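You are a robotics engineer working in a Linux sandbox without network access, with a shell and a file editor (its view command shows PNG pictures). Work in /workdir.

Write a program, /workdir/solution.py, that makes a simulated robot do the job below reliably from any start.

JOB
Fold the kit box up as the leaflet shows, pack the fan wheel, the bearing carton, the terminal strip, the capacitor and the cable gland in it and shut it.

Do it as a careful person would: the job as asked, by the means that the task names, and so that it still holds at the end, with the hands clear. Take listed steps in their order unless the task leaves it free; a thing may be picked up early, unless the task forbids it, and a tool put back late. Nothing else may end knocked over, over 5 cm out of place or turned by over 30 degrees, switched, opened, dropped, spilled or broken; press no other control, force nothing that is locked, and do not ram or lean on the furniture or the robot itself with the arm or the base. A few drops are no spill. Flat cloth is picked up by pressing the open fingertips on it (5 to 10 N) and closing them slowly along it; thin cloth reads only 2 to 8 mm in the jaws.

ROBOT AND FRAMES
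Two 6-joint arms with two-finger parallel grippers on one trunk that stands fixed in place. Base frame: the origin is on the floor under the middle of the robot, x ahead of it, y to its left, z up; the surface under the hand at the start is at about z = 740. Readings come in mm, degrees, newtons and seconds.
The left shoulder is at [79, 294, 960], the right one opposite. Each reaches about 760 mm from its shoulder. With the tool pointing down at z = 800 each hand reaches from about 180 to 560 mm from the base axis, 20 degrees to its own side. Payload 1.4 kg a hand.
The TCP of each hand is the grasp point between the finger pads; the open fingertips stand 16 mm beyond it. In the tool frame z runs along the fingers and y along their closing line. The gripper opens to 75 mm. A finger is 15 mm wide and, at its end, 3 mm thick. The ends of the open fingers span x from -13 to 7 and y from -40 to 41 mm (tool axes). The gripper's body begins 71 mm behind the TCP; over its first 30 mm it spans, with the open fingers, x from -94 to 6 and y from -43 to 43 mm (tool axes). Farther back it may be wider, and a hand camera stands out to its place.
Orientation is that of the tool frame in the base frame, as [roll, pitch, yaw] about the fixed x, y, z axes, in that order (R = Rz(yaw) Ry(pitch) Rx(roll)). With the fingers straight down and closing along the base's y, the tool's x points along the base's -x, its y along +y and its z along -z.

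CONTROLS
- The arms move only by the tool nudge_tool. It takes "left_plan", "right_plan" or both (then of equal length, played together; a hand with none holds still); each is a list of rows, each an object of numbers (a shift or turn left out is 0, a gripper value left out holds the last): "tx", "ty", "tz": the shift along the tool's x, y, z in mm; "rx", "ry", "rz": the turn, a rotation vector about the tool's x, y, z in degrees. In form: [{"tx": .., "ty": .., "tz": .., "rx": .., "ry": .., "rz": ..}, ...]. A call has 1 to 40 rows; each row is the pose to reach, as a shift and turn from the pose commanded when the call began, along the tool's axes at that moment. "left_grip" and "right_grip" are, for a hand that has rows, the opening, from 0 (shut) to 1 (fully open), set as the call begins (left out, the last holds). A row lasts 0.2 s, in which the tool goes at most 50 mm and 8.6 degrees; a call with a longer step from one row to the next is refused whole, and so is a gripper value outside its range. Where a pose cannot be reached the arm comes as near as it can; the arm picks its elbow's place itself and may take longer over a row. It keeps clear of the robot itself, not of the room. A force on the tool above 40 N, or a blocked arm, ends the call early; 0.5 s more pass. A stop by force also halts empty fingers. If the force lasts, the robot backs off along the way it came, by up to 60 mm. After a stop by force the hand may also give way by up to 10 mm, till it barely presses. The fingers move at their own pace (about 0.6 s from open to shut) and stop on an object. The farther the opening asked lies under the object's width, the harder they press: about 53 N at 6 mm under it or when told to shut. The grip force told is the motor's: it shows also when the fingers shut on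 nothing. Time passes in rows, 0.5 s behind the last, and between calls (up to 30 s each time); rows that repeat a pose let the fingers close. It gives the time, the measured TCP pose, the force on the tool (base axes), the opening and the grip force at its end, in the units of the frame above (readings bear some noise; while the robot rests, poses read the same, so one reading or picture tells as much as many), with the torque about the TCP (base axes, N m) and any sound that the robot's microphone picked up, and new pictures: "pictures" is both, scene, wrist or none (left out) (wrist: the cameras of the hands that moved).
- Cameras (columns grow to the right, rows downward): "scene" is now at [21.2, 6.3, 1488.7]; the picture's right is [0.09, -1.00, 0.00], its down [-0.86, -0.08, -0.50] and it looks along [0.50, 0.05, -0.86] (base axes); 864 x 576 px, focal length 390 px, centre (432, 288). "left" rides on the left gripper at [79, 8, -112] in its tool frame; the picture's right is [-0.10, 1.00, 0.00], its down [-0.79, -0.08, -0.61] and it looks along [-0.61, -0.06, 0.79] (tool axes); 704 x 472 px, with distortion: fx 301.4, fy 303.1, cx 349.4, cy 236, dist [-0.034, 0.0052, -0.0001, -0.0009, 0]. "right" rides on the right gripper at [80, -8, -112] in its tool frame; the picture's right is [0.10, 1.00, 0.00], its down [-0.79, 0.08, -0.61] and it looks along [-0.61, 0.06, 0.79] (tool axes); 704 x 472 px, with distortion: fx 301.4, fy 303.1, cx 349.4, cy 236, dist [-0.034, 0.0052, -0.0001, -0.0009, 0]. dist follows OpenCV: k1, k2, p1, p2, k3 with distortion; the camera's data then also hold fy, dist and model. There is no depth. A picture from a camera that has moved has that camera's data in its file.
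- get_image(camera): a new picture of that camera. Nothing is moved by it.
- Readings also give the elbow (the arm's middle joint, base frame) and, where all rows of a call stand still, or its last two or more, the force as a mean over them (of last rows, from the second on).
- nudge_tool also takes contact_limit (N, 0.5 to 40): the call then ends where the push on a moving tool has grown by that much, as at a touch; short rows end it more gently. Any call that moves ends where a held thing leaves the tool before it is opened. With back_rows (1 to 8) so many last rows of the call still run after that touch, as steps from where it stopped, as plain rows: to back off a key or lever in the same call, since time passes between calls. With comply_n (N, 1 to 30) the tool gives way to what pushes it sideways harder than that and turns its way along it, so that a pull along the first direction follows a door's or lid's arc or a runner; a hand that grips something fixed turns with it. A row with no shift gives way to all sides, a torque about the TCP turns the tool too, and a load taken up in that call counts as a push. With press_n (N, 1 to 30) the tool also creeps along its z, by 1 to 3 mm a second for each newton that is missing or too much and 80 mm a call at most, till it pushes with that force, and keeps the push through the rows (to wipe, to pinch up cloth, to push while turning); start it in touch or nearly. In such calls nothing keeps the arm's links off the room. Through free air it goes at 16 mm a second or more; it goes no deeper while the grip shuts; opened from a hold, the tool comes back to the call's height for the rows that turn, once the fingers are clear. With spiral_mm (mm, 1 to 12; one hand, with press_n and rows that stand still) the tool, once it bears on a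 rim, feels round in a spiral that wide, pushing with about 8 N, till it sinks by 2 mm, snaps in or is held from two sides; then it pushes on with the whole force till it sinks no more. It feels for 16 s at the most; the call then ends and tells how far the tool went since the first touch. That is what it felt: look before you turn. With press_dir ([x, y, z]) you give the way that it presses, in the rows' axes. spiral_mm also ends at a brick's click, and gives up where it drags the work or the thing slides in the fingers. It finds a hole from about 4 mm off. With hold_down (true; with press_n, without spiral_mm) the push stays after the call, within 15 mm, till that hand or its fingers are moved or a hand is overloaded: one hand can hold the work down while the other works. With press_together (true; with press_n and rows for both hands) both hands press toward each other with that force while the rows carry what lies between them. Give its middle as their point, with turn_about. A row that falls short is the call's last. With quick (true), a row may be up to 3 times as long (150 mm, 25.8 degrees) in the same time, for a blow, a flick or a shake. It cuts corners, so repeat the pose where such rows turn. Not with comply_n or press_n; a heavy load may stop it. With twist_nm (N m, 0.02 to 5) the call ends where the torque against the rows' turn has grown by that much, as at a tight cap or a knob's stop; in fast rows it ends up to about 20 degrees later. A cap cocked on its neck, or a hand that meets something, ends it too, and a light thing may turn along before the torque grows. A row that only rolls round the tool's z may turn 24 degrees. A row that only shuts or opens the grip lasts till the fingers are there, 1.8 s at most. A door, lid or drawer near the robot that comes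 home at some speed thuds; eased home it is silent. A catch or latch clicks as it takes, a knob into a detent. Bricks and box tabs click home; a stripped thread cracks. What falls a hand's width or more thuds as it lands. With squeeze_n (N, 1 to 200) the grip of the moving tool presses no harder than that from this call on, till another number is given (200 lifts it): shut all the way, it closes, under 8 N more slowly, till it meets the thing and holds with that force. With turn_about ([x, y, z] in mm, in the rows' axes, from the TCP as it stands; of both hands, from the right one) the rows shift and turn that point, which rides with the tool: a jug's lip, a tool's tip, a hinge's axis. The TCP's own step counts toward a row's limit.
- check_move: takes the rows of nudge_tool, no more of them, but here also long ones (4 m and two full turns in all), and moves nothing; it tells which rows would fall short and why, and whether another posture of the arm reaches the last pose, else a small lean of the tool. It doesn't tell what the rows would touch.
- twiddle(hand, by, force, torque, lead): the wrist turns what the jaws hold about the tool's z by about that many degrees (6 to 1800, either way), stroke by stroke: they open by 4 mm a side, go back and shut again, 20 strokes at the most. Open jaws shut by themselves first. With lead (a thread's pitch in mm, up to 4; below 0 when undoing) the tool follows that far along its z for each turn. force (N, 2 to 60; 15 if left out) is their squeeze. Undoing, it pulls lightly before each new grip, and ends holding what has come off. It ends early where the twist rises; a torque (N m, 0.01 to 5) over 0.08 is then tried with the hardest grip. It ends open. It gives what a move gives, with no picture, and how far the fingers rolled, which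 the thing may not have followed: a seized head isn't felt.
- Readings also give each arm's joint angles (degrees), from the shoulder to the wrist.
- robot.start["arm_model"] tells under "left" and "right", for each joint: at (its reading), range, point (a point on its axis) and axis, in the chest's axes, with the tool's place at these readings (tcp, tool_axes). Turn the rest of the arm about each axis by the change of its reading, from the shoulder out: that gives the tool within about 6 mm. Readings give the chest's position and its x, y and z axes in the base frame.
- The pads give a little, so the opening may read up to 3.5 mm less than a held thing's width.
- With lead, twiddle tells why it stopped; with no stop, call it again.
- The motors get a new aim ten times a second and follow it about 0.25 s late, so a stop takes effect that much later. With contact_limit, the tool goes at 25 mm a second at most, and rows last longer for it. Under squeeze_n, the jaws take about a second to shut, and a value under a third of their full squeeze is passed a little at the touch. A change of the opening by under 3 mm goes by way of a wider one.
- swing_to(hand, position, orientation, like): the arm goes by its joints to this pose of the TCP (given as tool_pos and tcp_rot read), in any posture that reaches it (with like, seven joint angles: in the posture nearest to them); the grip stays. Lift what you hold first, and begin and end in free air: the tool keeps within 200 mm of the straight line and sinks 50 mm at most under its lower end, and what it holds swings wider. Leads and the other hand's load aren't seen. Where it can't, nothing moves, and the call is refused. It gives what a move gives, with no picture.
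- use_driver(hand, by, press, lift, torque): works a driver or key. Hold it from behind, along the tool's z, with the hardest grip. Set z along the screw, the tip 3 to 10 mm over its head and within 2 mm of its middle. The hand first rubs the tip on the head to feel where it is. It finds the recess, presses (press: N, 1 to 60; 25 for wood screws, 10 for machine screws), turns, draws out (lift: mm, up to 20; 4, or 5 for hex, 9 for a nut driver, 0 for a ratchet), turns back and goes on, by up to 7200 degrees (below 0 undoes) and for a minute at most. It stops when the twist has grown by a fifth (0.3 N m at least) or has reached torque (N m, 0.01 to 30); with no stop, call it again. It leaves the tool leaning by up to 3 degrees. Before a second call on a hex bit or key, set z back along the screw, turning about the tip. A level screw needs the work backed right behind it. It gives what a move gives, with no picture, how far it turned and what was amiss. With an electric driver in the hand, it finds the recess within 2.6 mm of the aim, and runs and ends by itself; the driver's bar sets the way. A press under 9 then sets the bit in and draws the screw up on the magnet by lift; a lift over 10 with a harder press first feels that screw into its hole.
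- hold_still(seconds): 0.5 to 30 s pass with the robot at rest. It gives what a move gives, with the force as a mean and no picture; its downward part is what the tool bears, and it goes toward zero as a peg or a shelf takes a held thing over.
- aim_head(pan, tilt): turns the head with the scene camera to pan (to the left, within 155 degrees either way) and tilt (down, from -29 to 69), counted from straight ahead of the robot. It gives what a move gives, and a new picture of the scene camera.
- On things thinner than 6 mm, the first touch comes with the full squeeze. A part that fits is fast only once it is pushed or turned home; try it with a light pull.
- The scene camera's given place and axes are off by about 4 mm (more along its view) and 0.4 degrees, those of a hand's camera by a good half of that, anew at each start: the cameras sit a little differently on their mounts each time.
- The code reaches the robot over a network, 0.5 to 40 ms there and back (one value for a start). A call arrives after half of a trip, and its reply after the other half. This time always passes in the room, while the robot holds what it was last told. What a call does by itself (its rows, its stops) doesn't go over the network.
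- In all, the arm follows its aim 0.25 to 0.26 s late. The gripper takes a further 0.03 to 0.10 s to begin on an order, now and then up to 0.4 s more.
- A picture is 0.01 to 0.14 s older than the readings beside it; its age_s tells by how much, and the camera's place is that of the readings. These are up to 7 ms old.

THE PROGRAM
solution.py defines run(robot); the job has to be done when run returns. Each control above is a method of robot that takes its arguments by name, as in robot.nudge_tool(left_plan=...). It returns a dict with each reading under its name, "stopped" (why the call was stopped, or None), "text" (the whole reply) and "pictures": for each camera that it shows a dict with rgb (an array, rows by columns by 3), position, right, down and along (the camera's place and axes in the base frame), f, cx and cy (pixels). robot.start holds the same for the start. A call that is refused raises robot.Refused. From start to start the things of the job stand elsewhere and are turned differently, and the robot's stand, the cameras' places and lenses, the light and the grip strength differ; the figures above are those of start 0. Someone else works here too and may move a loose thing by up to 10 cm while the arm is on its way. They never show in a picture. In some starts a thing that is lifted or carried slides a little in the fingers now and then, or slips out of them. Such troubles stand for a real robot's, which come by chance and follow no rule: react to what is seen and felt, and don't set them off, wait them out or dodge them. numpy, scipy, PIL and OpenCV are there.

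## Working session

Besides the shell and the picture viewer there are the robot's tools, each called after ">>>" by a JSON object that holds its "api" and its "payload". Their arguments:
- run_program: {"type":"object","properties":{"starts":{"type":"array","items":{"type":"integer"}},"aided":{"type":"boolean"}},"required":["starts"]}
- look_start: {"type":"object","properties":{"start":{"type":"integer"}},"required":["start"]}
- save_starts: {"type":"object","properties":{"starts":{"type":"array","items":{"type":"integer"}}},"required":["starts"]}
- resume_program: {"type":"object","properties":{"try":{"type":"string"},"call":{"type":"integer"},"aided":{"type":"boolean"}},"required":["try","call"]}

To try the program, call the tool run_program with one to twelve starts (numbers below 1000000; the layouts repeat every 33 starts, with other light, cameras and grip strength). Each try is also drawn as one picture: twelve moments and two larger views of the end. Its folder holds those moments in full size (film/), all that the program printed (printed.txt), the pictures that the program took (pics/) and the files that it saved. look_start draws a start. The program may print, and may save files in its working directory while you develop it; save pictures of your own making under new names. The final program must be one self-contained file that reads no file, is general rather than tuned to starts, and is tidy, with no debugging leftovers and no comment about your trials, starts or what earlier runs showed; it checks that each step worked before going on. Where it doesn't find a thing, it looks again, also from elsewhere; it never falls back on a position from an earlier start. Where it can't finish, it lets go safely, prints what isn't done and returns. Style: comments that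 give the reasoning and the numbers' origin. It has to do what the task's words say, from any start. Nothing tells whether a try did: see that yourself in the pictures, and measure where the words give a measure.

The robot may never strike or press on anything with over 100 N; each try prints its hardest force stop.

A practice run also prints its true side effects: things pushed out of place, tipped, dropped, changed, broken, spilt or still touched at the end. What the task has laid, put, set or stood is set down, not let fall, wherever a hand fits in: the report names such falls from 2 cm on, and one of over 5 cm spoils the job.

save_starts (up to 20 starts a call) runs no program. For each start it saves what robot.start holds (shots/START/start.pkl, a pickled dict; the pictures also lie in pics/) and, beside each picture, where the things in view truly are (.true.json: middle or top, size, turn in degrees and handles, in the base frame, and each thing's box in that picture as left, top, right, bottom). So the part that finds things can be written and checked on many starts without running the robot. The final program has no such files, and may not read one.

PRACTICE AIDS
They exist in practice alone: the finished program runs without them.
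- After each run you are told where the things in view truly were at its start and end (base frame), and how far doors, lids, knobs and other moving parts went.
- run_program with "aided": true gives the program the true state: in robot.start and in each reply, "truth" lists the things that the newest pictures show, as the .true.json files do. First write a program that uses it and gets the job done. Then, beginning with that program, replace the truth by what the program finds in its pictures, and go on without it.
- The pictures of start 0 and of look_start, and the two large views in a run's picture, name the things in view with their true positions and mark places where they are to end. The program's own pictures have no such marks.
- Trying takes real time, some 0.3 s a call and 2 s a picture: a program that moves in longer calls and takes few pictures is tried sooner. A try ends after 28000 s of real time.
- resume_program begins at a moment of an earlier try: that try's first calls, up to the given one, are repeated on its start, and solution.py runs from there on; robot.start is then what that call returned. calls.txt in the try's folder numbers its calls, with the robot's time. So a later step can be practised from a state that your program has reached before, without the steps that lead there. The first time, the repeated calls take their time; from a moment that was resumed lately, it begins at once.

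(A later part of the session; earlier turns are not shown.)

```bash
cd /workdir; cat src/d_arm.py
```

```text
# ---------------------------------------------------------------------------------- the arms

FINGERTIPS = pose(place=(0, 0, 16))         # the program's tool frame, seen from the TCP
JAW = 75.0
JOINTS = [0, 1, 3, 4, 5, 6]                 # the third of the seven readings never moves
STIFFNESS = np.array([80, 80, 80, 10, 10, 10.0])    # N m / rad, from presses on the table
ELBOW_UP = np.array([20, 20, 90, 70, 90, 0.0])      # where the search for joint angles begins


class Aim:
    """Where the fingertips are to be, and the force and torque (N mm) they are to exert there."""

    def __init__(self, frame, force=(0, 0, 0), torque=(0, 0, 0)):
        self.frame, self.load = frame, np.array([force, torque], float)

    def moved(self, motion):
        return Aim(motion @ self.frame, *self.load @ motion[:3, :3].T)

    def pushing(self, force):
        return Aim(self.frame, force)

    def raised(self, height):
        return Aim(shifted(self.frame, height * UP))

    def at_height(self, height):
        return self.raised(height - self.frame[2, 3])

    def towards(self, other, share):
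        return Aim(between(self.frame, other.frame, share),
                   *(self.load + share * (other.load - self.load)))


def pointing(place, fingers, camera_side, force=(0, 0, 0), torque=(0, 0, 0)):
    """Aim with the fingers along one direction and the hand's camera towards another."""
    z = unit(fingers)
    x = unit(camera_side - z * (z @ camera_side))
    return Aim(pose(np.c_[x, np.cross(z, x), z], place), force, torque)


def clearance(aim, jaw, points):
    """The least distance from the hand at an aim to any of the points; below 0 within it."""
    inner = jaw / 2
    blocks = np.array([[(-13, inner, -25), (7, inner + 7, 0)],              # fingertip
                       [(-25, inner, -87), (7, inner + 16, -25)],           # finger
                       [(-94, 0, -220), (6, 43, -87)],                      # body
                       [(0, 0, -155), (100, 28, -108)]])                    # camera
    local = apply(inverse(aim.frame), points)
    local[:, 1] = abs(local[:, 1])
    outside = np.maximum(blocks[:, None, 0] - local, local - blocks[:, None, 1])
    return (np.linalg.norm(np.maximum(outside, 0), axis=2) + np.minimum(outside.max(2), 0)).min()


class Arm:
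    """The robot's own model of an arm, and how the real arm differs from it.

    The errors are: six joint zeros, the sag of four joints under the hand's weight, the arm's
    foot as the scene camera would place it, and the seat of the hand's camera.
    """

    USUAL = np.r_[np.zeros(6), 0.1, 0, 0.45, 0.45, 0, 0, 0, 0, -0.3, np.zeros(7)]
    SPREAD = np.r_[1, 1, 1, 2.5, 2.5, 2.5, 0.1, 0.1, 0.2, 0.2,
                   20, 20, 10, 0.3, 0.3, 0.8, 3, 3, 3, 0.3, 0.3, 0.3]

    def __init__(self, model, chest):
        self.zero, self.limits = np.array(model["at"])[JOINTS], np.array(model["range"])[JOINTS]
        self.points = np.array(model["point"])[JOINTS] + chest
        self.axes = np.array([unit(axis) for axis in np.array(model["axis"])[JOINTS]])
        self.twists = np.zeros((6, 4, 4))
        self.twists[:, :3, :3] = np.cross(np.eye(3), self.axes[:, None])
        self.twists[:, :3, 3] = np.cross(self.points, self.axes)
        axes = Rotation.from_matrix(np.transpose(model["tool_axes"])).as_matrix()
        self.tool = pose(axes, np.add(model["tcp"], chest)) @ FINGERTIPS
        self.errors = self.USUAL.copy()

    def forward(self, angles):
        """The fingertips' pose as the robot reckons it, and the joints' points and axes."""
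        turn = (angles - self.zero)[:, None, None]
        links = np.eye(4) + sin(turn) * self.twists + (1 - cos(turn)) * self.twists @ self.twists
        for i in range(1, 6):
            links[i] = links[i - 1] @ links[i]
        points = np.einsum("nij,nj->ni", links[:, :3, :3], self.points) + links[:, :3, 3]
        return links[5] @ self.tool, points, np.einsum("nij,nj->ni", links[:, :3, :3], self.axes)

    def true_pose(self, angles, errors=None):
        errors = self.errors if errors is None else errors
        frame, points, axes = self.forward(angles)
        weight_at = apply(frame, [0, 0, -106])
        lever = -np.cross(axes, weight_at - points)[1:5, 2] / 100
        bent = angles + errors[:6] + np.r_[0, errors[6:10] * lever, 0]
        foot = about([420, 0, TABLE_Z], errors[13:16])
        return shifted(foot, errors[10:13]) @ self.forward(bent)[0]

    def solve(self, goal, angles=ELBOW_UP, true=True):
        """Joint readings at which the fingertips are at the goal, and by how much they miss."""
        for _ in range(30):
            frame, points, axes = self.forward(angles)
            reached = self.true_pose(angles) if true else frame
            miss = np.r_[(goal - reached)[:3, 3], 3.5 * turn_of(goal @ inverse(reached))]
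            if np.linalg.norm(miss) < 0.1:
                break
            slopes = np.c_[np.radians(np.cross(axes, frame[:3, 3] - points)), 3.5 * axes].T
            step = np.linalg.solve(slopes.T @ slopes + 0.02 * np.eye(6), slopes.T @ miss)
            angles = np.clip(angles + step * min(1, 30 / abs(step).max()), *self.limits.T)
        return angles, np.linalg.norm(miss)

    def room(self, goal):
        """Degrees left to the nearest joint limit or the stretched elbow; below 0 out of reach."""
        angles, miss = self.solve(goal)
        if miss > 1:
            return -miss
        return min((angles - self.limits[:, 0]).min(), (self.limits[:, 1] - angles).min(),
                   angles[2] - 20)

    def yielding(self, angles, load):
        """How far each joint's command must lie ahead for the fingertips to exert a load."""
        frame, points, axes = self.forward(angles)
        torques = np.cross(axes, frame[:3, 3] - points) @ load[0] + axes @ load[1]
        return np.degrees(torques / 1000 / STIFFNESS)


class Hand:
    """One hand.  Its aims are given in the rig's work frame, which is mostly that of the box."""

    def __init__(self, rig, name, start):
        self.rig, self.name, self.side = rig, name, SIDE[name]
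        self.arm = Arm(start["arm_model"][name], start["chest position"])
        self.mount = inverse(self.read_pose) @ camera_pose(start["pictures"][name])
        self.resync()

    def reading(self, key):
        return self.rig.readings[f"{self.name}_{key}"]

    @property
    def other(self):
        return self.rig.hands[OTHER[self.name]]

    @property
    def jaw(self):
        return self.reading("grip_width")

    @property
    def read_pose(self):
        matrix = Rotation.from_euler("xyz", self.reading("tcp_rot"), degrees=True).as_matrix()
        return pose(matrix, self.reading("tool_pos")) @ FINGERTIPS

    @property
    def angles(self):
        """The joint readings, made finer with the pose reading."""
        return self.arm.solve(self.read_pose, np.array(self.reading("joint angles"))[JOINTS],
                              true=False)[0]

    @property
    def now(self):
        """Where the fingertips truly are, in the work frame."""
        return inverse(self.rig.frame) @ self.arm.true_pose(self.angles)

    @property
    def aim(self):
        return self.goal.moved(inverse(self.rig.frame))

    def camera(self, angles, errors=None):
        errors = self.arm.errors if errors is None else errors
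        return self.arm.true_pose(angles, errors) @ small_pose(errors[16:]) @ self.mount

    def resync(self):
        """Takes the arm as it stands for what was commanded."""
        self.posture, self.command = self.angles, self.read_pose
        self.goal = Aim(self.arm.true_pose(self.posture))

    def command_for(self, goal, posture):
        """The posture at a goal in the base frame, and the pose to command so as to rest there."""
        posture, miss = self.arm.solve(goal.frame, posture)
        if miss > 25:
            raise Trouble(f"the {self.name} hand cannot reach")
        ahead = posture + self.arm.yielding(posture, goal.load)
        return posture, self.arm.forward(np.clip(ahead, *(self.arm.limits + [1, -1]).T))[0]

    def go(self, *aims, **options):
        self.rig.move({self: aims}, **options)

    def swing(self, aim):
        """Goes to an aim by the joints, through free air."""
        goal = Aim(self.rig.frame @ aim.frame)
        posture, command = self.command_for(goal, ELBOW_UP)
        tcp = command @ inverse(FINGERTIPS)
        self.rig.call("swing_to", hand=self.name, position=tcp[:3, 3].tolist(),
                      orientation=Rotation.from_matrix(tcp[:3, :3]).as_euler("xyz", True).tolist(),
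                      like=np.insert(posture, 2, 0).tolist())
        self.goal, self.posture, self.command = goal, posture, command

    def eased(self, aim):
        """The aim, leaning towards the shoulder as far as the arm's reach demands."""
        place = aim.frame[:3, 3]
        for lean in range(0, 33, 4):
            leaning = about(place, lean * np.cross(UP, self.towards_shoulder(place))) @ aim.frame
            if self.arm.room(self.rig.frame @ leaning) > 2:
                return Aim(leaning, *aim.load)
        return aim

    def reach(self, aim, height, **options):
        """Swings to a height above an aim and comes straight down to it."""
        self.swing(self.eased(aim.at_height(height)))
        self.go(aim.pushing((0, 0, 0)), speed=150, **options)

    def rise(self, height=95):
        """Takes the load off and goes straight up."""
        start = Aim(self.aim.frame)
        self.go(start, speed=60, push=8)
        self.go(self.eased(start.at_height(height)), speed=150)

    def towards_shoulder(self, place):
        """The level direction from a point of the work frame to the arm's shoulder."""
        shoulder = apply(inverse(self.rig.frame), self.arm.points[0])
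        return unit(np.r_[shoulder[:2] - place[:2], 0])

    @property
    def outward(self):
        """The axis of the work frame that points most nearly to this hand's own side."""
        own = self.side * self.rig.frame[1, :3]
        return np.round(own / abs(own).max() * 0.5001)

    def park(self):
        """To its own side, out of the scene camera's way."""
        aim = pointing([300, 480 * self.side, 964], -UP, -U)
        if np.linalg.norm(self.goal.frame - aim.frame) > 1:
            self.swing(aim.moved(inverse(self.rig.frame)))

    def look(self):
        self.rig.call("nudge_tool", pictures="wrist", **{f"{self.name}_plan": [{}]})
        return View(self.rig.readings["pictures"][self.name], self.camera(self.angles))


class Rig:
    """The robot, its latest readings and its two hands."""

    def __init__(self, robot):
        self.robot, self.readings, self.frame = robot, dict(robot.start), np.eye(4)
        self.hands = {name: Hand(self, name, robot.start) for name in HANDS}
        self.left, self.right = self.hands.values()
        self.camera_error = np.eye(4)

    def call(self, control, **arguments):
        try:
            reply = getattr(self.robot, control)(**arguments)
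        except self.robot.Refused as refusal:
            reply = {"stopped": f"{control} was refused: {refusal}"}
        self.readings.update(reply)
        reason = reply.get("stopped") or next((key for key in reply if "out of reach" in key), None)
        if reason:
            for hand in self.hands.values():
                if f"{hand.name}_plan" in arguments or arguments.get("hand") == hand.name:
                    hand.resync()
            raise Trouble(reason)

    def move(self, paths, speed=40, turn=5, push=3, grip=None, squeeze=None):
        """Takes the hands through their aims, in step with each other.

        A row goes as far as `speed` (mm/s) allows, turns by `turn` degrees and changes the force
        by `push` newtons at the most.  `grip` is an opening in mm for the first hand.
        """
        legs = max(map(len, paths.values()))
        paths = {hand: [hand.goal] + [aims[min(i, len(aims) - 1)].moved(self.frame)
                                      for i in range(legs)] for hand, aims in paths.items()}
        commands = {hand: [hand.command] for hand in paths}
        postures, ends = {hand: hand.posture for hand in paths}, {}
        for leg in range(legs):
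            count = 1
            for a, b in (path[leg:leg + 2] for path in paths.values()):
                count = max(count, np.linalg.norm((b.frame - a.frame)[:3, 3]) / (0.2 * speed),
                            np.linalg.norm(turn_of(inverse(a.frame) @ b.frame)) / turn,
                            np.linalg.norm((b.load - a.load) * [[1], [0.012]]) / push)
            for share in np.linspace(0, 1, int(np.ceil(count - 1e-6)) + 1)[1:]:
                for hand, path in paths.items():
                    postures[hand], ends[hand] = hand.command_for(
                        path[leg].towards(path[leg + 1], share), postures[hand])
                self.add_rows(commands, ends)
        options = {} if squeeze is None else {"squeeze_n": squeeze}
        if grip is not None:
            options[f"{next(iter(paths)).name}_grip"] = grip / JAW
        for first in range(1, len(next(iter(commands.values()))), 40):
            for hand, poses in commands.items():
                begin, poses = FINGERTIPS @ inverse(hand.command), poses[first:first + 40]
                options[f"{hand.name}_plan"] = [
                    dict(zip(("tx", "ty", "tz", "rx", "ry", "rz"),
                             six_of(begin @ frame @ inverse(FINGERTIPS)).tolist())) for frame in poses]
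                hand.command, hand.posture, hand.goal = poses[-1], postures[hand], paths[hand][-1]
            self.call("nudge_tool", **options)

    @staticmethod
    def add_rows(commands, ends):
        """Adds one row for each hand, or more where one would pass the robot's 50 mm or 8.6 degrees."""
        steps = [six_of(inverse(commands[hand][-1]) @ end) for hand, end in ends.items()]
        count = 1 + int(max(max(np.linalg.norm(s[:3]) / 46, np.linalg.norm(s[3:]) / 8.4)
                            for s in steps))
        for hand, end in ends.items():
            commands[hand] += [between(commands[hand][-1], end, (i + 1) / count) for i in range(count)]

    def wait(self, seconds):
        self.call("hold_still", seconds=seconds)

    def look(self):
        self.call("get_image", camera="scene")
        picture = self.readings["pictures"]["scene"]
        return View(picture, camera_pose(picture) @ self.camera_error)
```

```bash
cd /workdir; cat src/g_folds.py
```

```text
# ---------------------------------------------------------------------------------- folding
# All aims are in the box frame.  A crease springs back to about half the angle that it was bent
# to (0.6 of it from 140 degrees on), so each is bent far beyond where it is to stay, and held
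# there for some seconds.  The forces include 2 N for the friction in the joints.

class Across:
    """Aims in the upright plane across a crease, with the fingers closing in that plane.

    `out` is the distance outward from the crease.  With a `lean` above 0 the fingers point
    outward, and so the hand lies inward.
    """

    def __init__(self, hand, point, outward):
        self.hand, self.point, self.outward = hand, np.r_[point[:2], 0.0], np.array(outward, float)
        along = np.cross(self.outward, UP)
        self.camera_side = along * np.sign(along @ hand.towards_shoulder(self.point))

    def closing(self, lean):
        return self.outward * cos(lean) + UP * sin(lean)

    def aim(self, out, z, lean=0, push=(0, 0), jaw=0, bearer=1):
        """Puts the outer finger there (the inner one for a jaw below 0), pushing outward and up.

        `bearer` tells where the push acts: 1 at this finger, -1 at the other, 0 between them.
        """
        half = self.closing(lean) * jaw / 2
        force = push[0] * self.outward + push[1] * UP
        return pointing(self.point + out * self.outward + z * UP - half,
                        self.outward * sin(lean) - UP * cos(lean), self.camera_side,
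                        force, np.cross(bearer * half, force))

    def under(self, angle, radius, lean, force):
        """Pushes square on the underside of a panel that stands at an angle."""
        return self.aim(radius * cos(angle) + CARD * sin(angle),
                        CARD / 2 + radius * sin(angle) - CARD * cos(angle), lean,
                        (-force * sin(angle), force * cos(angle)))

    @property
    def lean(self):
        fingers = self.hand.now[:3, 2]
        return bearing(-fingers[2], fingers @ self.outward)

    @property
    def outer_finger(self):
        """How far out the outer fingertip is."""
        tip = self.hand.now[:3, 3] + self.closing(self.lean) * self.hand.jaw / 2
        return (tip - self.point) @ self.outward


def hold_down(hand, place, force, jaw, lean=28):
    """Presses the fingertips on flat card, leaning to the hand's own side to leave the other room."""
    aim = pointing([*place, CARD], -hand.outward * sin(lean) - UP * cos(lean), hand.outward)
    hand.reach(aim.raised(9), 90, grip=jaw)
    hand.go(aim.pushing(-2 * UP), aim.pushing(force), speed=25)


def slide_box(rig, route):
    """Slides the blank along a route of poses, with the fingertips of both hands pressed on it.

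    The fingers grip card better (0.65) than the card grips the table (0.42), and 250 mm apart
    they can turn it too.
    """
    moves = [inverse(route[0].frame) @ box.frame for box in route]
    across = 90 - route[len(route) // 2]["heading"]
    if max(route[0]["left side"], route[0]["right side"]) > 20:     # keep off the raised walls
        across = min((45, 135, 180, 225, 315, 360), key=lambda angle: abs(wrap(angle - across - 1)))
    press, paths = 10, {}
    for hand in rig.hands.values():
        own = hand.side * rig.frame[1, :3]
        places = [apply(move, 125 * hand.side * np.array([cos(across), sin(across), 0]) + CARD * UP)
                  for move in moves]
        drags = [0 * UP, *(0.45 * press * unit(step) for step in np.diff(places, axis=0))]
        paths[hand] = [hand.eased(pointing(place, -own * sin(22) - UP * cos(22), own, drag - press * UP))
                       for place, drag in zip(places, drags)]
        hand.reach(paths[hand][0].raised(9), 90, grip=0)
    rig.move({hand: [path[0].pushing(-2 * UP), path[0]] for hand, path in paths.items()}, speed=25)
    rig.move(paths, speed=60)
    ends = {hand: Aim(hand.now) for hand in paths}
    rig.move({hand: [end, end.raised(10), hand.eased(end.at_height(85))]
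              for hand, end in ends.items()}, speed=120, push=5)


def start_side(plane):
    """Gives a flat side wall its first bend, so that a fingertip gets under it.

    One finger presses the floor down while the other catches the wall's cut edge; squeezing and
    rolling the hand about the pressing finger then lifts that edge.
    """
    hand, tilt = plane.hand, 0

    def press(out, lean, force, bearer, inward, jaw=JAW):
        return plane.aim(out, CARD, lean + tilt, (-inward, -force), -jaw, bearer)

    hand.go(plane.aim(52, 12, -7, jaw=JAW), speed=150, grip=JAW)
    hand.go(plane.aim(52, 0, -7, (0, -2), JAW), plane.aim(44, 0, -7, (-4, -2), JAW), speed=15)
    # The edge as it is felt is surer than as it was seen.
    plane.point += plane.outward * np.clip(plane.outer_finger - 42.2, -6, 6)
    inner = plane.outer_finger - JAW
    hand.go(press(inner, -2, 6, -0.2, 4), press(inner, -2, 25, 0, 4), speed=25, push=4)
    tilt = plane.lean + 2
    hand.go(press(inner, -2, 25, 0.5, 6), grip=0, squeeze=8)
    hand.go(press(inner, -2, 25, 0.6, 6), press(inner, -2, 25, 1, 6), press(inner, 1, 25, 1, 6),
            turn=2, grip=0, squeeze=17)
    hand.go(press(inner, 19, 25, 1, 5, 71), turn=2, grip=0, squeeze=22)
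    caught = plane.outer_finger > 20
    hand.rig.wait(2)
    hand.go(press(inner, 19, 4, 1, 0, 71), push=8, grip=JAW, squeeze=200)
    hand.go(plane.aim(15, 35, 10), plane.aim(50, 35, -10), speed=120, turn=8)
    return caught


def fold_side(hand, angle):
    """Folds up the side wall on this hand's side, which now stands at `angle`."""
    plane = Across(hand, SIDEWAYS * hand.outward, hand.outward)
    hand.swing(plane.aim(14, 80))
    hold_down(hand.other, (15, -70 * hand.side), 3 * hand.outward - 20 * UP, 52)
    for _ in range(4):
        if angle < 8 and not start_side(plane):
            continue
        hand.go(plane.aim(60, 55 if angle > 8 else 35, -10), plane.aim(56, 12, -27),
                speed=100, turn=8, grip=0)
        hand.go(plane.aim(52, 1, -27, (0, -1.5)), speed=15)
        hand.go(plane.aim(43, 1, -27, (-3, -1)), plane.aim(42, 1, -27, (-6.5, -1)),
                plane.aim(38, 12, -27, (-7, 2)), plane.under(50, 34, -25, 5.5), speed=30)
        if plane.outer_finger > 12:             # else the finger has slipped over the wall
            break
        hand.go(plane.aim(20, 45, -10), plane.aim(52, 45, -10), speed=100)
        angle = 0
    else:
        raise Trouble("the side wall's edge slips off the finger")
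    hand.go(*(plane.under(a, radius, -15, force) for a, radius, force in (
        (75, 31, 5), (90, 31, 5), (105, 31, 5.5), (120, 28, 6), (135, 26, 7.5), (153, 26, 13))))
    hand.rig.wait(10)
    hand.go(plane.under(120, 31, -15, 3), plane.under(100, 31, -15, 1), plane.aim(25, 35, -15),
            plane.aim(25, 90, -5), speed=80)
    hand.other.rise()


def straighten_side(hand, angle):
    """Pushes a side wall that has sagged outward a little past upright."""
    plane = Across(hand, SIDEWAYS * hand.outward, hand.outward)
    hand.reach(plane.aim(22 + 45 * cos(angle), 32, -10), 90, grip=0)
    hand.go(plane.aim(6, 32, -10, (-0.5, 0)), plane.aim(0, 32, -10, (-1.5, 0)), speed=80)
    hand.rig.wait(2)
    hand.go(plane.aim(30, 32, -10), plane.aim(30, 90, -10), speed=120)


def fold_ear(hand, end):
    """Sweeps an ear (`end`: -1 front, 1 back) round its upright crease with the shut fingers."""
    def normal(angle):
        return np.array([-end * sin(angle), -hand.side * cos(angle), 0])

    def aim(angle, force=0, radius=33):
        turned = max(angle, 0)
        place = (np.array([end * 63.2, hand.side * SIDEWAYS, 14]) + radius * normal(angle - 90)
                 - normal(angle) * (6.5 if end > 0 else 4.5))
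        # The fingers turn with the ear as far as the wrist allows.
        camera_side = normal(45 + 0.7 * turned if end > 0 else max(turned, 25) + 90)
        # Leaning back lets the tip push, and not the wedge above it on the ear's top edge.
        # Leaning along a front ear keeps the hand's body off the robot's own.
        back = np.interp(turned, [0, 70], [15, 4] if end > 0 else [27, 13])
        along = np.interp(turned, [30, 90], [30, 0]) * (end < 0)
        upright = pointing(place, -UP, camera_side, force * normal(angle))
        leaning = (about(place, back * np.cross(normal(turned), UP))
                   @ about(place, along * np.cross(normal(turned - 90), UP)) @ upright.frame)
        return hand.eased(Aim(leaning, *upright.load))

    top = 137 if end > 0 else 146               # where the fingers meet the side wall
    hand.reach(aim(-38, radius=38), 80, grip=0)
    hand.go(*(aim(a, np.interp(a, [-15, 10], [0, 1.6])) for a in np.linspace(-30, top, 15)),
            speed=60, turn=8)
    hand.rig.wait(5)
    hand.go(*(aim(a, np.interp(a, [100, top], [0, 1.6])) for a in np.linspace(top, 70, 7)[1:]),
            *(hand.eased(aim(70).at_height(z)) for z in (45, 80)), speed=100, turn=8)


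def fold_ears(hand, ends):
    hold_down(hand.other, (0, -66 * hand.side), -18 * UP, 40)
    for end in ends:
        fold_ear(hand, end)
    hand.other.rise()


def tip_over_wall(holder, end):
    """Gives the front (`end` -1) or back wall (1) its first bend.

    These are too long to be pinched up.  One hand holds the wall flat on the table, and the other
    takes the tray by a side wall and tips it up over that crease.
    """
    hand, top = holder.other, 45
    near = V * np.sign(hand.towards_shoulder(np.zeros(3))[1])
    grasp = np.array([-25.0 * end, 0, 20])
    plane = Across(hand, grasp + SIDEWAYS * near, near)
    plane.camera_side = hand.outward

    def pinch(z=20):
        return plane.aim(1, z).moved(about(grasp, -32 * end * V))

    def tipped(angle, force):
        aim = pinch().moved(about([end * BACK, 0, CARD / 2], end * angle * V))
        return aim.pushing(force * np.array([end * sin(angle + 12), 0, cos(angle + 12)]))

    hand.swing(pinch(95))
    hand.go(pinch(), speed=120, grip=35)
    hold_down(holder, (83 * end, -15 * near[1]), -23 * UP, 0, lean=35)
    hand.go(pinch(), grip=0, squeeze=200)
    hand.go(tipped(5, 2), *(tipped(a, 4) for a in np.linspace(15, top, 5)), speed=80)
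    hand.rig.wait(3)
    hand.go(*(tipped(a, 2) for a in np.linspace(top, 0.6 * top, 3)), speed=80)
    holder.go(Aim(holder.aim.frame), push=8)
    holder.go(holder.aim.moved(pose(place=50 * holder.outward + 100 * UP)), speed=150)
    hand.go(*(tipped(a, 0) for a in np.linspace(0.5 * top, 0, 4)), speed=80)
    hand.go(pinch(), grip=30)
    hand.go(pinch(100), speed=150)


def roll_front(hand):
    """Lifts the front wall, rolls it over the ears and pinches it till its tabs are in the slots."""
    plane, jaw = Across(hand, (-BACK, 0), -U), 48

    def rolling(angle, radius=33, force=9):
        """The inner finger on the inner wall, which is `angle` on from the upright front wall."""
        middle, last = 88 + angle / 2, 88 + angle
        out = WALL * cos(88) + 6.9 * cos(middle) + radius * cos(last) + 1.5 * sin(last)
        z = 1.5 + WALL * sin(88) + 6.9 * sin(middle) + radius * sin(last) - 1.5 * cos(last)
        push = last + min(0, 0.3 * (60 - angle))
        return plane.aim(out + 3 * max(0, cos(angle)), z, 0,
                         (-force * sin(push), force * cos(push)), -jaw)

    hand.swing(plane.aim(110, 90, -12))
    hold_down(hand.other, (40, 0), [-2, 0, -23], 12, lean=32)
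    hand.go(plane.aim(110, 22, -12), speed=150, grip=0)
    hand.go(plane.aim(92, 24, -12, (-2, 0)), plane.aim(82, 40, -12, (-5, 2)),
            plane.aim(63, 62, -8, (-5, 1)), plane.aim(37, 79, 0, (-4.5, 0)))
    # The outer finger now keeps the front wall upright, and the inner one rolls the rest over.
    hand.go(plane.aim(13, 81, 0, (-4.5, -1), -jaw), rolling(15, force=5), rolling(25, force=8),
            grip=jaw)
    hand.go(rolling(45), rolling(65), rolling(90), rolling(110), rolling(128, 36),
            plane.aim(-27, 18, 0, (4, -8), -jaw), plane.aim(-25, 11, 0, (6, -8), -jaw))
    hand.go(plane.aim(-4, 11, 0, (0, -2)), speed=60, grip=0, squeeze=200)
    hand.rig.wait(1)
    locked = hand.jaw < 11.5                    # 8.7 mm with the tabs in, 14.6 with them short
    hand.go(plane.aim(-4, 12), grip=35)
    hand.other.rise()
    hand.other.park()
    hand.go(plane.aim(-3.5, 75), speed=120)
    if not locked:
        raise Trouble("the front wall's tabs are not in their slots")
    # A press on top seats the tabs.
    hand.go(plane.aim(-3.5, 58), grip=0, speed=80)
    hand.go(plane.aim(-3.5, 48, 0, (0, -2)), plane.aim(-3.5, 48, 0, (0, -13)), speed=25)
    hand.rise()
```

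```bash
cd /workdir; cat src/j_job.py
```

```text
# ---------------------------------------------------------------------------------- the job

POSE = ["x", "y", "heading"]
CARRY, OVER_WALL = 33, 60                   # a part's foot just clears the others, or the wall


class Job:
    """What is known of the box and the parts, and the steps of the work with their checks."""

    def __init__(self, robot):
        self.rig, self.parts = Rig(robot), kit_parts()
        self.left, self.right = self.rig.left, self.rig.right
        self.box = self.table = self.view = None

    # ------------------------------------------------------------------------------ looking

    def look(self):
        for hand in self.rig.hands.values():
            hand.park()
        self.view = self.rig.look()

    def observe(self, expected=None, *scans):
        """Brings the box up to date: its place, then the creases named in each scan."""
        self.look()
        box, view, fits = self.box.but(expected or {}), self.view, []
        # The search widens till the edges agree: as expected, moved, or turned any way.
        for turns in (None, np.arange(-24, 25, 4), np.arange(-180, 180, 5)):
            guess = refine_box(box if turns is None else match_outline(box, view, turns), view, POSE)
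            for ranges in scans:
                guess = scan_creases(guess, view, ranges)
            guess = refine_box(guess, view, POSE + [c for c in CREASES if abs(guess[c]) > 3], (4, 3, 2, 2))
            fits.append((Edges(guess, view).score(), guess))
            if np.nanmean(Edges(guess, view).agreement()) > (0.85 if turns is None else 0.62):
                break
        self.box = max(fits, key=lambda fit: fit[0])[1]
        self.rig.frame = self.box.frame

    def find_blank(self):
        for pan, tilt in ((0, 58), (0, 50), (-12, 64), (12, 58)):
            self.rig.call("aim_head", pan=pan, tilt=tilt)
            self.rig.camera_error = np.eye(4)
            self.look()
            box = match_outline(Box().at(400, 0, 0), self.view, np.arange(-180, 180, 4))
            self.box = refine_box(box, self.view, POSE)
            if np.nanmean(Edges(self.box, self.view).agreement()) > 0.6:
                self.rig.camera_error = scene_camera_error(self.box, self.view)
                self.observe()
                self.table = Table(self.view, self.box)
                return
        raise Trouble("the blank is not to be seen")

    def calibrate(self, hand):
        """Calibrates on the blank, and again if somebody has moved it meanwhile."""
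        for _ in range(3):
            before, agreed = self.box, True
            try:
                calibrate(hand, before)
            except Trouble:
                agreed = False
            self.observe()
            if agreed and abs(six_of(inverse(before.frame) @ self.box.frame)).max() < 1.5:
                return
        raise Trouble(f"the {hand.name} arm cannot be calibrated")

    # ------------------------------------------------------------------------------ trying

    def let_go(self):
        """Takes the load off, opens the fingers and lifts the hands clear of the box."""
        low = [hand for hand in self.rig.hands.values()
               if (self.rig.frame @ hand.now)[2, 3] < TABLE_Z + 200]
        for hand in low:
            with suppress(Trouble):
                hand.swing(Aim(hand.now))
            with suppress(Trouble):
                hand.go(hand.aim, grip=min(hand.jaw + 14, JAW), squeeze=200)
        for hand in low:
            # Backing out along the fingers frees them from whatever they straddle.
            for shift in (-45 * hand.aim.frame[:3, 2], 55 * UP):
                with suppress(Trouble):
                    hand.go(hand.eased(hand.aim.moved(pose(place=shift))), speed=100)

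    def achieve(self, what, done, action, review, tries=3):
        """Does an action and reviews the result till it is done."""
        for _ in range(tries):
            if done():
                return
            try:
                action()
            except Trouble as trouble:
                print(f"{what}: {trouble}; looking again")
                self.let_go()
            review()
        if not done():
            raise Trouble(f"{what} did not work")

    # ------------------------------------------------------------------------------ moving the box

    def clear_of_leaflet(self, box):
        spare = self.table.spare(np.concatenate(box.outlines()))
        return box.but({"x": box["x"] + min(spare - 10, 0)})

    def stand(self, x, y, heading):
        """The box at about that place, drawn back or aside as far as the leaflet demands."""
        options = [self.clear_of_leaflet(self.box.at(x, y + aside, heading + turn))
                   for aside in (0, -25, 25, -50) for turn in (0, -8, 8)]
        return min(options, key=lambda box: x - box["x"] + 0.3 * abs(box["y"] - y)
                   + 0.8 * abs(box["heading"] - heading))

    def route(self, start, goal):
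        """Poses from one to the other.  A half turn takes the lid by the right, where there is room."""
        turn = wrap(goal["heading"] - start["heading"])
        turn += 360 * (turn < -150)
        x, y = (np.linspace(start[key], goal[key], 13) for key in "xy")
        boxes = [start.at(*values) for values in zip(x, y, start["heading"] + np.linspace(0, turn, 13))]
        return [start] + [self.clear_of_leaflet(box) for box in boxes[1:]]

    def move_box(self, x, y, heading):
        goal, expected = self.stand(x, y, heading), {}

        def there():
            off = six_of(inverse(goal.frame) @ self.box.frame)
            return np.hypot(*off[:2]) < 16 and abs(wrap(goal["heading"] - self.box["heading"])) < 6

        def slide():
            route = self.route(self.box, goal)
            route = [box for box in route if abs(box["heading"] - route[0]["heading"]) <= 100]
            expected.update({key: route[-1][key] for key in POSE})
            if self.box["inner wall"] > 75:
                carry_box(self.right, route)
            else:
                slide_box(self.rig, route)

        self.achieve("moving the box", there, slide, lambda: self.observe(expected), tries=5)

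    # ------------------------------------------------------------------------------ the parts

    def locate(self, part):
        """Finds a part with the scene camera, or else with a hand's camera over each side."""
        if part.find(self.view, self.table.wide):
            return
        for y in (330, -330, 130, -130):
            hand = self.left if y > 0 else self.right
            for x in (300, 420):
                aim = pointing([x, y, TABLE_Z + 190], [0.2, 0, -1], -U)
                hand.swing(aim.moved(inverse(self.rig.frame)))
                hand.go(hand.aim, grip=JAW)
                if part.find(hand.look(), self.table.wide):
                    return
            hand.park()
        raise Trouble(f"the {part.name} is not to be seen")

    def review(self, part):
        self.observe()
        self.locate(part)

    @staticmethod
    def grasp(place, facing, lean, floor=0):
        """Aim in the base frame, the fingertips 5 mm above what the part stands on."""
        side = np.array([cos(facing), sin(facing), 0])
        tip = np.r_[place[:2], TABLE_Z + floor + 5 + 7 * sin(lean)] - 6 * sin(lean) * side
        return pointing(tip, -side * sin(lean) - UP * cos(lean), side)

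    def inside(self, part):
        u, v, _ = apply(inverse(self.box.frame), [*part.place, TABLE_Z])
        return abs(u) < BACK and abs(v) < SIDEWAYS

    def choose_grasp(self, part, crosswise):
        """The hand, facing and lean with which the part is taken most easily."""
        options, floor = [], CARD * self.inside(part)
        things = np.concatenate([self.box.edge_points()] + [other.skin() for other in self.parts
                                                            if other is not part])
        for hand in self.rig.hands.values():
            home = bearing(*(hand.arm.points[0][:2] - part.place))
            square = crosswise or part.size[0] == part.size[1]
            for facing in part.yaw + np.arange(0, 360, 30 if part.round else 90 if square else 180):
                if abs(wrap(facing - home)) > 108:
                    continue
                for lean in (0, 10, 20, 28, 35, 42):    # beyond that the camera meets the table
                    aim = self.grasp(part.place, facing, lean, floor)
                    if min(hand.arm.room(aim.raised(z).frame) for z in (0, 45)) > 2:
                        gap = min(clearance(aim, part.width(facing) + 20, things), 14)
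                        cost = lean + 0.1 * abs(wrap(facing - home)) - 4 * gap + part.width(facing)
                        options.append((cost - 0.2 * hand.side * part.place[1], hand, facing, lean, gap))
                        break
        if not options:
            raise Trouble(f"the {part.name} is out of reach")
        return min(options, key=lambda option: option[0])[1:]

    def take(self, part, hand, facing, lean, gap):
        self.rig.frame, width = np.eye(4), part.width(facing)
        aim = self.grasp(part.place, facing, lean, CARD * self.inside(part))
        hand.swing(hand.eased(aim.raised(75)))
        hand.go(aim.raised(45), speed=150, grip=min(width + np.clip(14 + gap, 8, 28), JAW), squeeze=200)
        hand.go(aim, speed=70)
        hand.go(aim, grip=0, squeeze=30)
        if not 0.6 * width < hand.jaw < 1.45 * width:
            raise Trouble(f"the {part.name} is not in the fingers")

    def set_down(self, hand, aim, opening):
        """Lowers the part till it bears on something, lets go and lifts the hand."""
        hand.go(aim.raised(10), speed=80)
        hand.go(aim.raised(-1).pushing(-2.5 * UP), speed=20)
        if hand.jaw < 8:
            raise Trouble("the part has slipped out")
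        hand.go(Aim(hand.now), grip=min(hand.jaw + opening, JAW), squeeze=200)
        hand.go(hand.eased(hand.aim.raised(75)), speed=120)

    def working_area(self):
        """The map's cells that the box and the hands will sweep while it is folded."""
        flat, turned = self.stand(*SIDES_AT), self.stand(*FRONT_AT)
        boxes = self.route(self.box, flat) + self.route(flat, turned)
        area = paint([cell_of(outline) for box in boxes for outline in box.outlines()]) > 0
        return area | (np.hypot(MAP_X - flat["x"], MAP_Y - flat["y"]) < 190)

    def set_aside(self, part, room):
        """Moves a part that is in the way, or that only a leaning hand reaches, to a free spot."""
        def settled():
            cell = tuple(np.round(cell_of(part.place)).astype(int))
            return room[cell] > part.radius + 18 and self.choose_grasp(part, True)[2] == 0

        def move():
            hand, facing, lean, gap = self.choose_grasp(part, True)
            shoulder = hand.arm.points[0]
            span = np.hypot(MAP_X - shoulder[0], MAP_Y - shoulder[1])
            # Each need that a cell falls short of counts against it, the table's edge above all.
            want = (4 * np.maximum(part.radius + 32 - room, 0) + 4 * np.maximum(span - 425, 0)
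                    + 20 * np.maximum(part.radius + 15 - distance_to(~self.table.top), 0)
                    + 4 * np.maximum(250 - MAP_X, 0) + 4 * np.maximum(260 + 4 * lean - span, 0)
                    + 0.1 * np.hypot(MAP_X - part.place[0], MAP_Y - part.place[1]))
            for other in self.parts:
                if other is not part:
                    gap = np.hypot(MAP_X - other.place[0], MAP_Y - other.place[1]) - other.radius
                    want += 5 * np.maximum(part.radius + 40 - gap, 0)
            spot = np.array([MAP_X.flat[want.argmin()], MAP_Y.flat[want.argmin()]])
            self.take(part, hand, facing, lean, gap)
            aim = self.grasp(spot, bearing(*(shoulder[:2] - spot)), lean)
            hand.go(hand.aim.raised(CARRY), aim.raised(CARRY), speed=130, turn=8)
            self.set_down(hand, aim, 22)

        self.achieve(f"setting the {part.name} aside", settled, move, lambda: self.review(part), 4)

    def make_room(self):
        for part in self.parts:
            self.locate(part)
        room = distance_to(self.working_area())
        # The outer ones first, which frees their places for the others.
        for part in sorted(self.parts, key=lambda part: -abs(part.place[1])):
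            self.set_aside(part, room)

    def footprint(self, part):
        """The least and the greatest u and v of a part."""
        corners = apply(inverse(self.box.frame), part.corners(part.place, part.yaw, [0]))[:, :2]
        return corners.min(0), corners.max(0)

    def free_berth(self, part):
        """The part's berth, moved as far as the parts in the box make it needful."""
        spots = np.mgrid[-30:45:2, -84:85:2].reshape(2, -1).T
        half = part.size[1::-1] / 2
        low, high = np.array(STOWAGE)
        gap = np.minimum(spots - half - low, high - half - spots).min(1)
        for other in self.parts:
            if other is not part and self.inside(other):
                low, high = self.footprint(other)
                apart = np.maximum(low - spots, spots - high) - half - [8, 0]   # 8 for a finger
                gap = np.minimum(gap, apart.max(1))
        return spots[np.argmin(np.linalg.norm(spots - part.berth, axis=1) + 20 * np.maximum(6 - gap, 0))]

    def pack(self, part):
        def packed():
            low, high = self.footprint(part)
            return (low > STOWAGE[0]).all() and (high < STOWAGE[1]).all()

        def move():
            hand, facing, lean, gap = self.choose_grasp(part, False)
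            self.take(part, hand, facing, lean, gap)
            frame, facing = self.box.frame, self.box["heading"] + 90 * hand.side
            berth = self.grasp(apply(frame, [*self.free_berth(part), 0]), facing, lean, CARD)
            path = [hand.aim.raised(CARRY), berth.raised(CARRY)]
            if not self.inside(part):
                # It stays low till it is beside the box, so that it has not far to fall.
                side = np.sign(apply(inverse(frame), [*part.place, TABLE_Z])[1])
                gate = self.grasp(apply(frame, [0, side * (SIDEWAYS + 55), 0]), facing, lean)
                path[1:] = [gate.raised(CARRY), gate.raised(OVER_WALL), berth.raised(OVER_WALL - CARD)]
            hand.go(*path, speed=130, turn=8)
            self.set_down(hand, berth, 9)

        self.locate(part)
        self.achieve(f"packing the {part.name}", packed, move, lambda: self.review(part), 5)

    # ------------------------------------------------------------------------------ the folds

    def side(self, hand):
        name = f"{hand.name} side"
        self.achieve(f"folding the {name}", lambda: self.box[name] > 72,
                     lambda: fold_side(hand, self.box[name]),
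                     lambda: self.observe({name: 88, f"{hand.name} front ear": -12, f"{hand.name} back ear": -12},
                                          {name: np.arange(0, 125, 6)}))

    def ears(self, hand):
        names = {-1: f"{hand.name} front ear", 1: f"{hand.name} back ear"}

        def unfolded():
            return [end for end, name in names.items() if self.box[name] < 68]

        self.achieve(f"folding the {hand.name} ears", lambda: not unfolded(),
                     lambda: fold_ears(hand, unfolded()),
                     lambda: self.observe(dict.fromkeys(names.values(), 84),
                                          *({name: np.arange(-20, 125, 6)} for name in names.values())))

    def upright(self, hand):
        name = f"{hand.name} side"
        self.achieve(f"straightening the {name}", lambda: self.box[name] > 83,
                     lambda: straighten_side(hand, self.box[name]),
                     lambda: self.observe({}, {name: np.arange(60, 110, 4)}))

    def first_bend(self, holder, end, name, least):
        self.achieve(f"bending the {name}", lambda: self.box[name] > least,
                     lambda: tip_over_wall(holder, end),
                     lambda: self.observe({name: 18}, {name: np.arange(0, 50, 3)}))

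    def front(self):
        rolled = {"front wall": 90, "wall top": 90, "inner wall": 90}
        self.achieve("rolling the front wall", lambda: self.box["inner wall"] > 75,
                     lambda: roll_front(self.left), lambda: self.observe(rolled))

    def observe_lid(self, expected, *scans):
        """As `observe`, after a search over the two creases that carry the lid."""
        self.observe(expected, {"back wall": np.arange(10, 70, 7), "lid": np.arange(0, 65, 7)}, *scans)

    def lid(self):
        self.achieve("raising the lid", lambda: Lid.of(self.box).slope > 58,
                     lambda: raise_lid(self.right, self.box),
                     lambda: self.observe_lid({"back wall": 44, "lid": 31}))

    def wing(self, hand):
        name = f"{hand.name} wing"
        self.achieve(f"folding the {name}", lambda: self.box[name] > 72, lambda: fold_wing(hand, self.box),
                     lambda: self.observe_lid({name: 86}, {name: np.arange(0, 115, 6)}))

    def flap(self):
        self.achieve("folding the flap", lambda: self.box["flap"] > 45,
                     lambda: fold_flap(self.right, self.box),
                     lambda: self.observe_lid({"flap": 60}, {"flap": np.arange(0, 100, 6)}))

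    def shut(self):
        closed = dict.fromkeys(["back wall", "lid", "flap", "left wing", "right wing"], 90)
        self.achieve("shutting the lid", lambda: Lid.of(self.box).slope > 174,
                     lambda: shut_lid(self.left, self.right), lambda: self.observe(closed), 1)

    def steps(self):
        """The work in the leaflet's order."""
        left, right = self.left, self.right
        return [
            ("find the blank", self.find_blank),
            ("calibrate the left arm", self.calibrate, left),
            ("calibrate the right arm", self.calibrate, right),
            ("make room", self.make_room),
            ("lay the blank straight", self.move_box, *SIDES_AT),
            ("fold up the left side", self.side, left),
            ("fold up the right side", self.side, right),
            ("fold in the left ears", self.ears, left),
            ("fold in the right ears", self.ears, right),
            ("straighten the left side", self.upright, left),
            ("straighten the right side", self.upright, right),
            ("turn the front wall to the left hand", self.move_box, *FRONT_AT),
            ("bend the front wall", self.first_bend, left, -1, "front wall", 12),
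            ("roll the front wall over", self.front),
            ("bend the back wall", self.first_bend, right, 1, "back wall", 8),
            ("turn the box back", self.move_box, *PACK_AT),
            ("raise the back wall and the lid", self.lid),
            ("fold in the left wing", self.wing, left),
            ("fold in the right wing", self.wing, right),
            ("fold the flap", self.flap),
            *((f"pack the {part.name}", self.pack, part) for part in self.parts),
            ("turn the lid to the right hand", self.move_box, *SHUT_AT),
            ("shut the lid", self.shut),
        ]


# Where the box stands for each stage (x, y, heading), so that both hands reach what they fold.
SIDES_AT = (370, -5, 0)
FRONT_AT = (375, -15, -90)

PACK_AT = (345, 5, 0)
SHUT_AT = (375, -20, -90)
STOWAGE = (-48, -102), (63, 102)            # the floor (u, v) that the flap and the wings leave free
```

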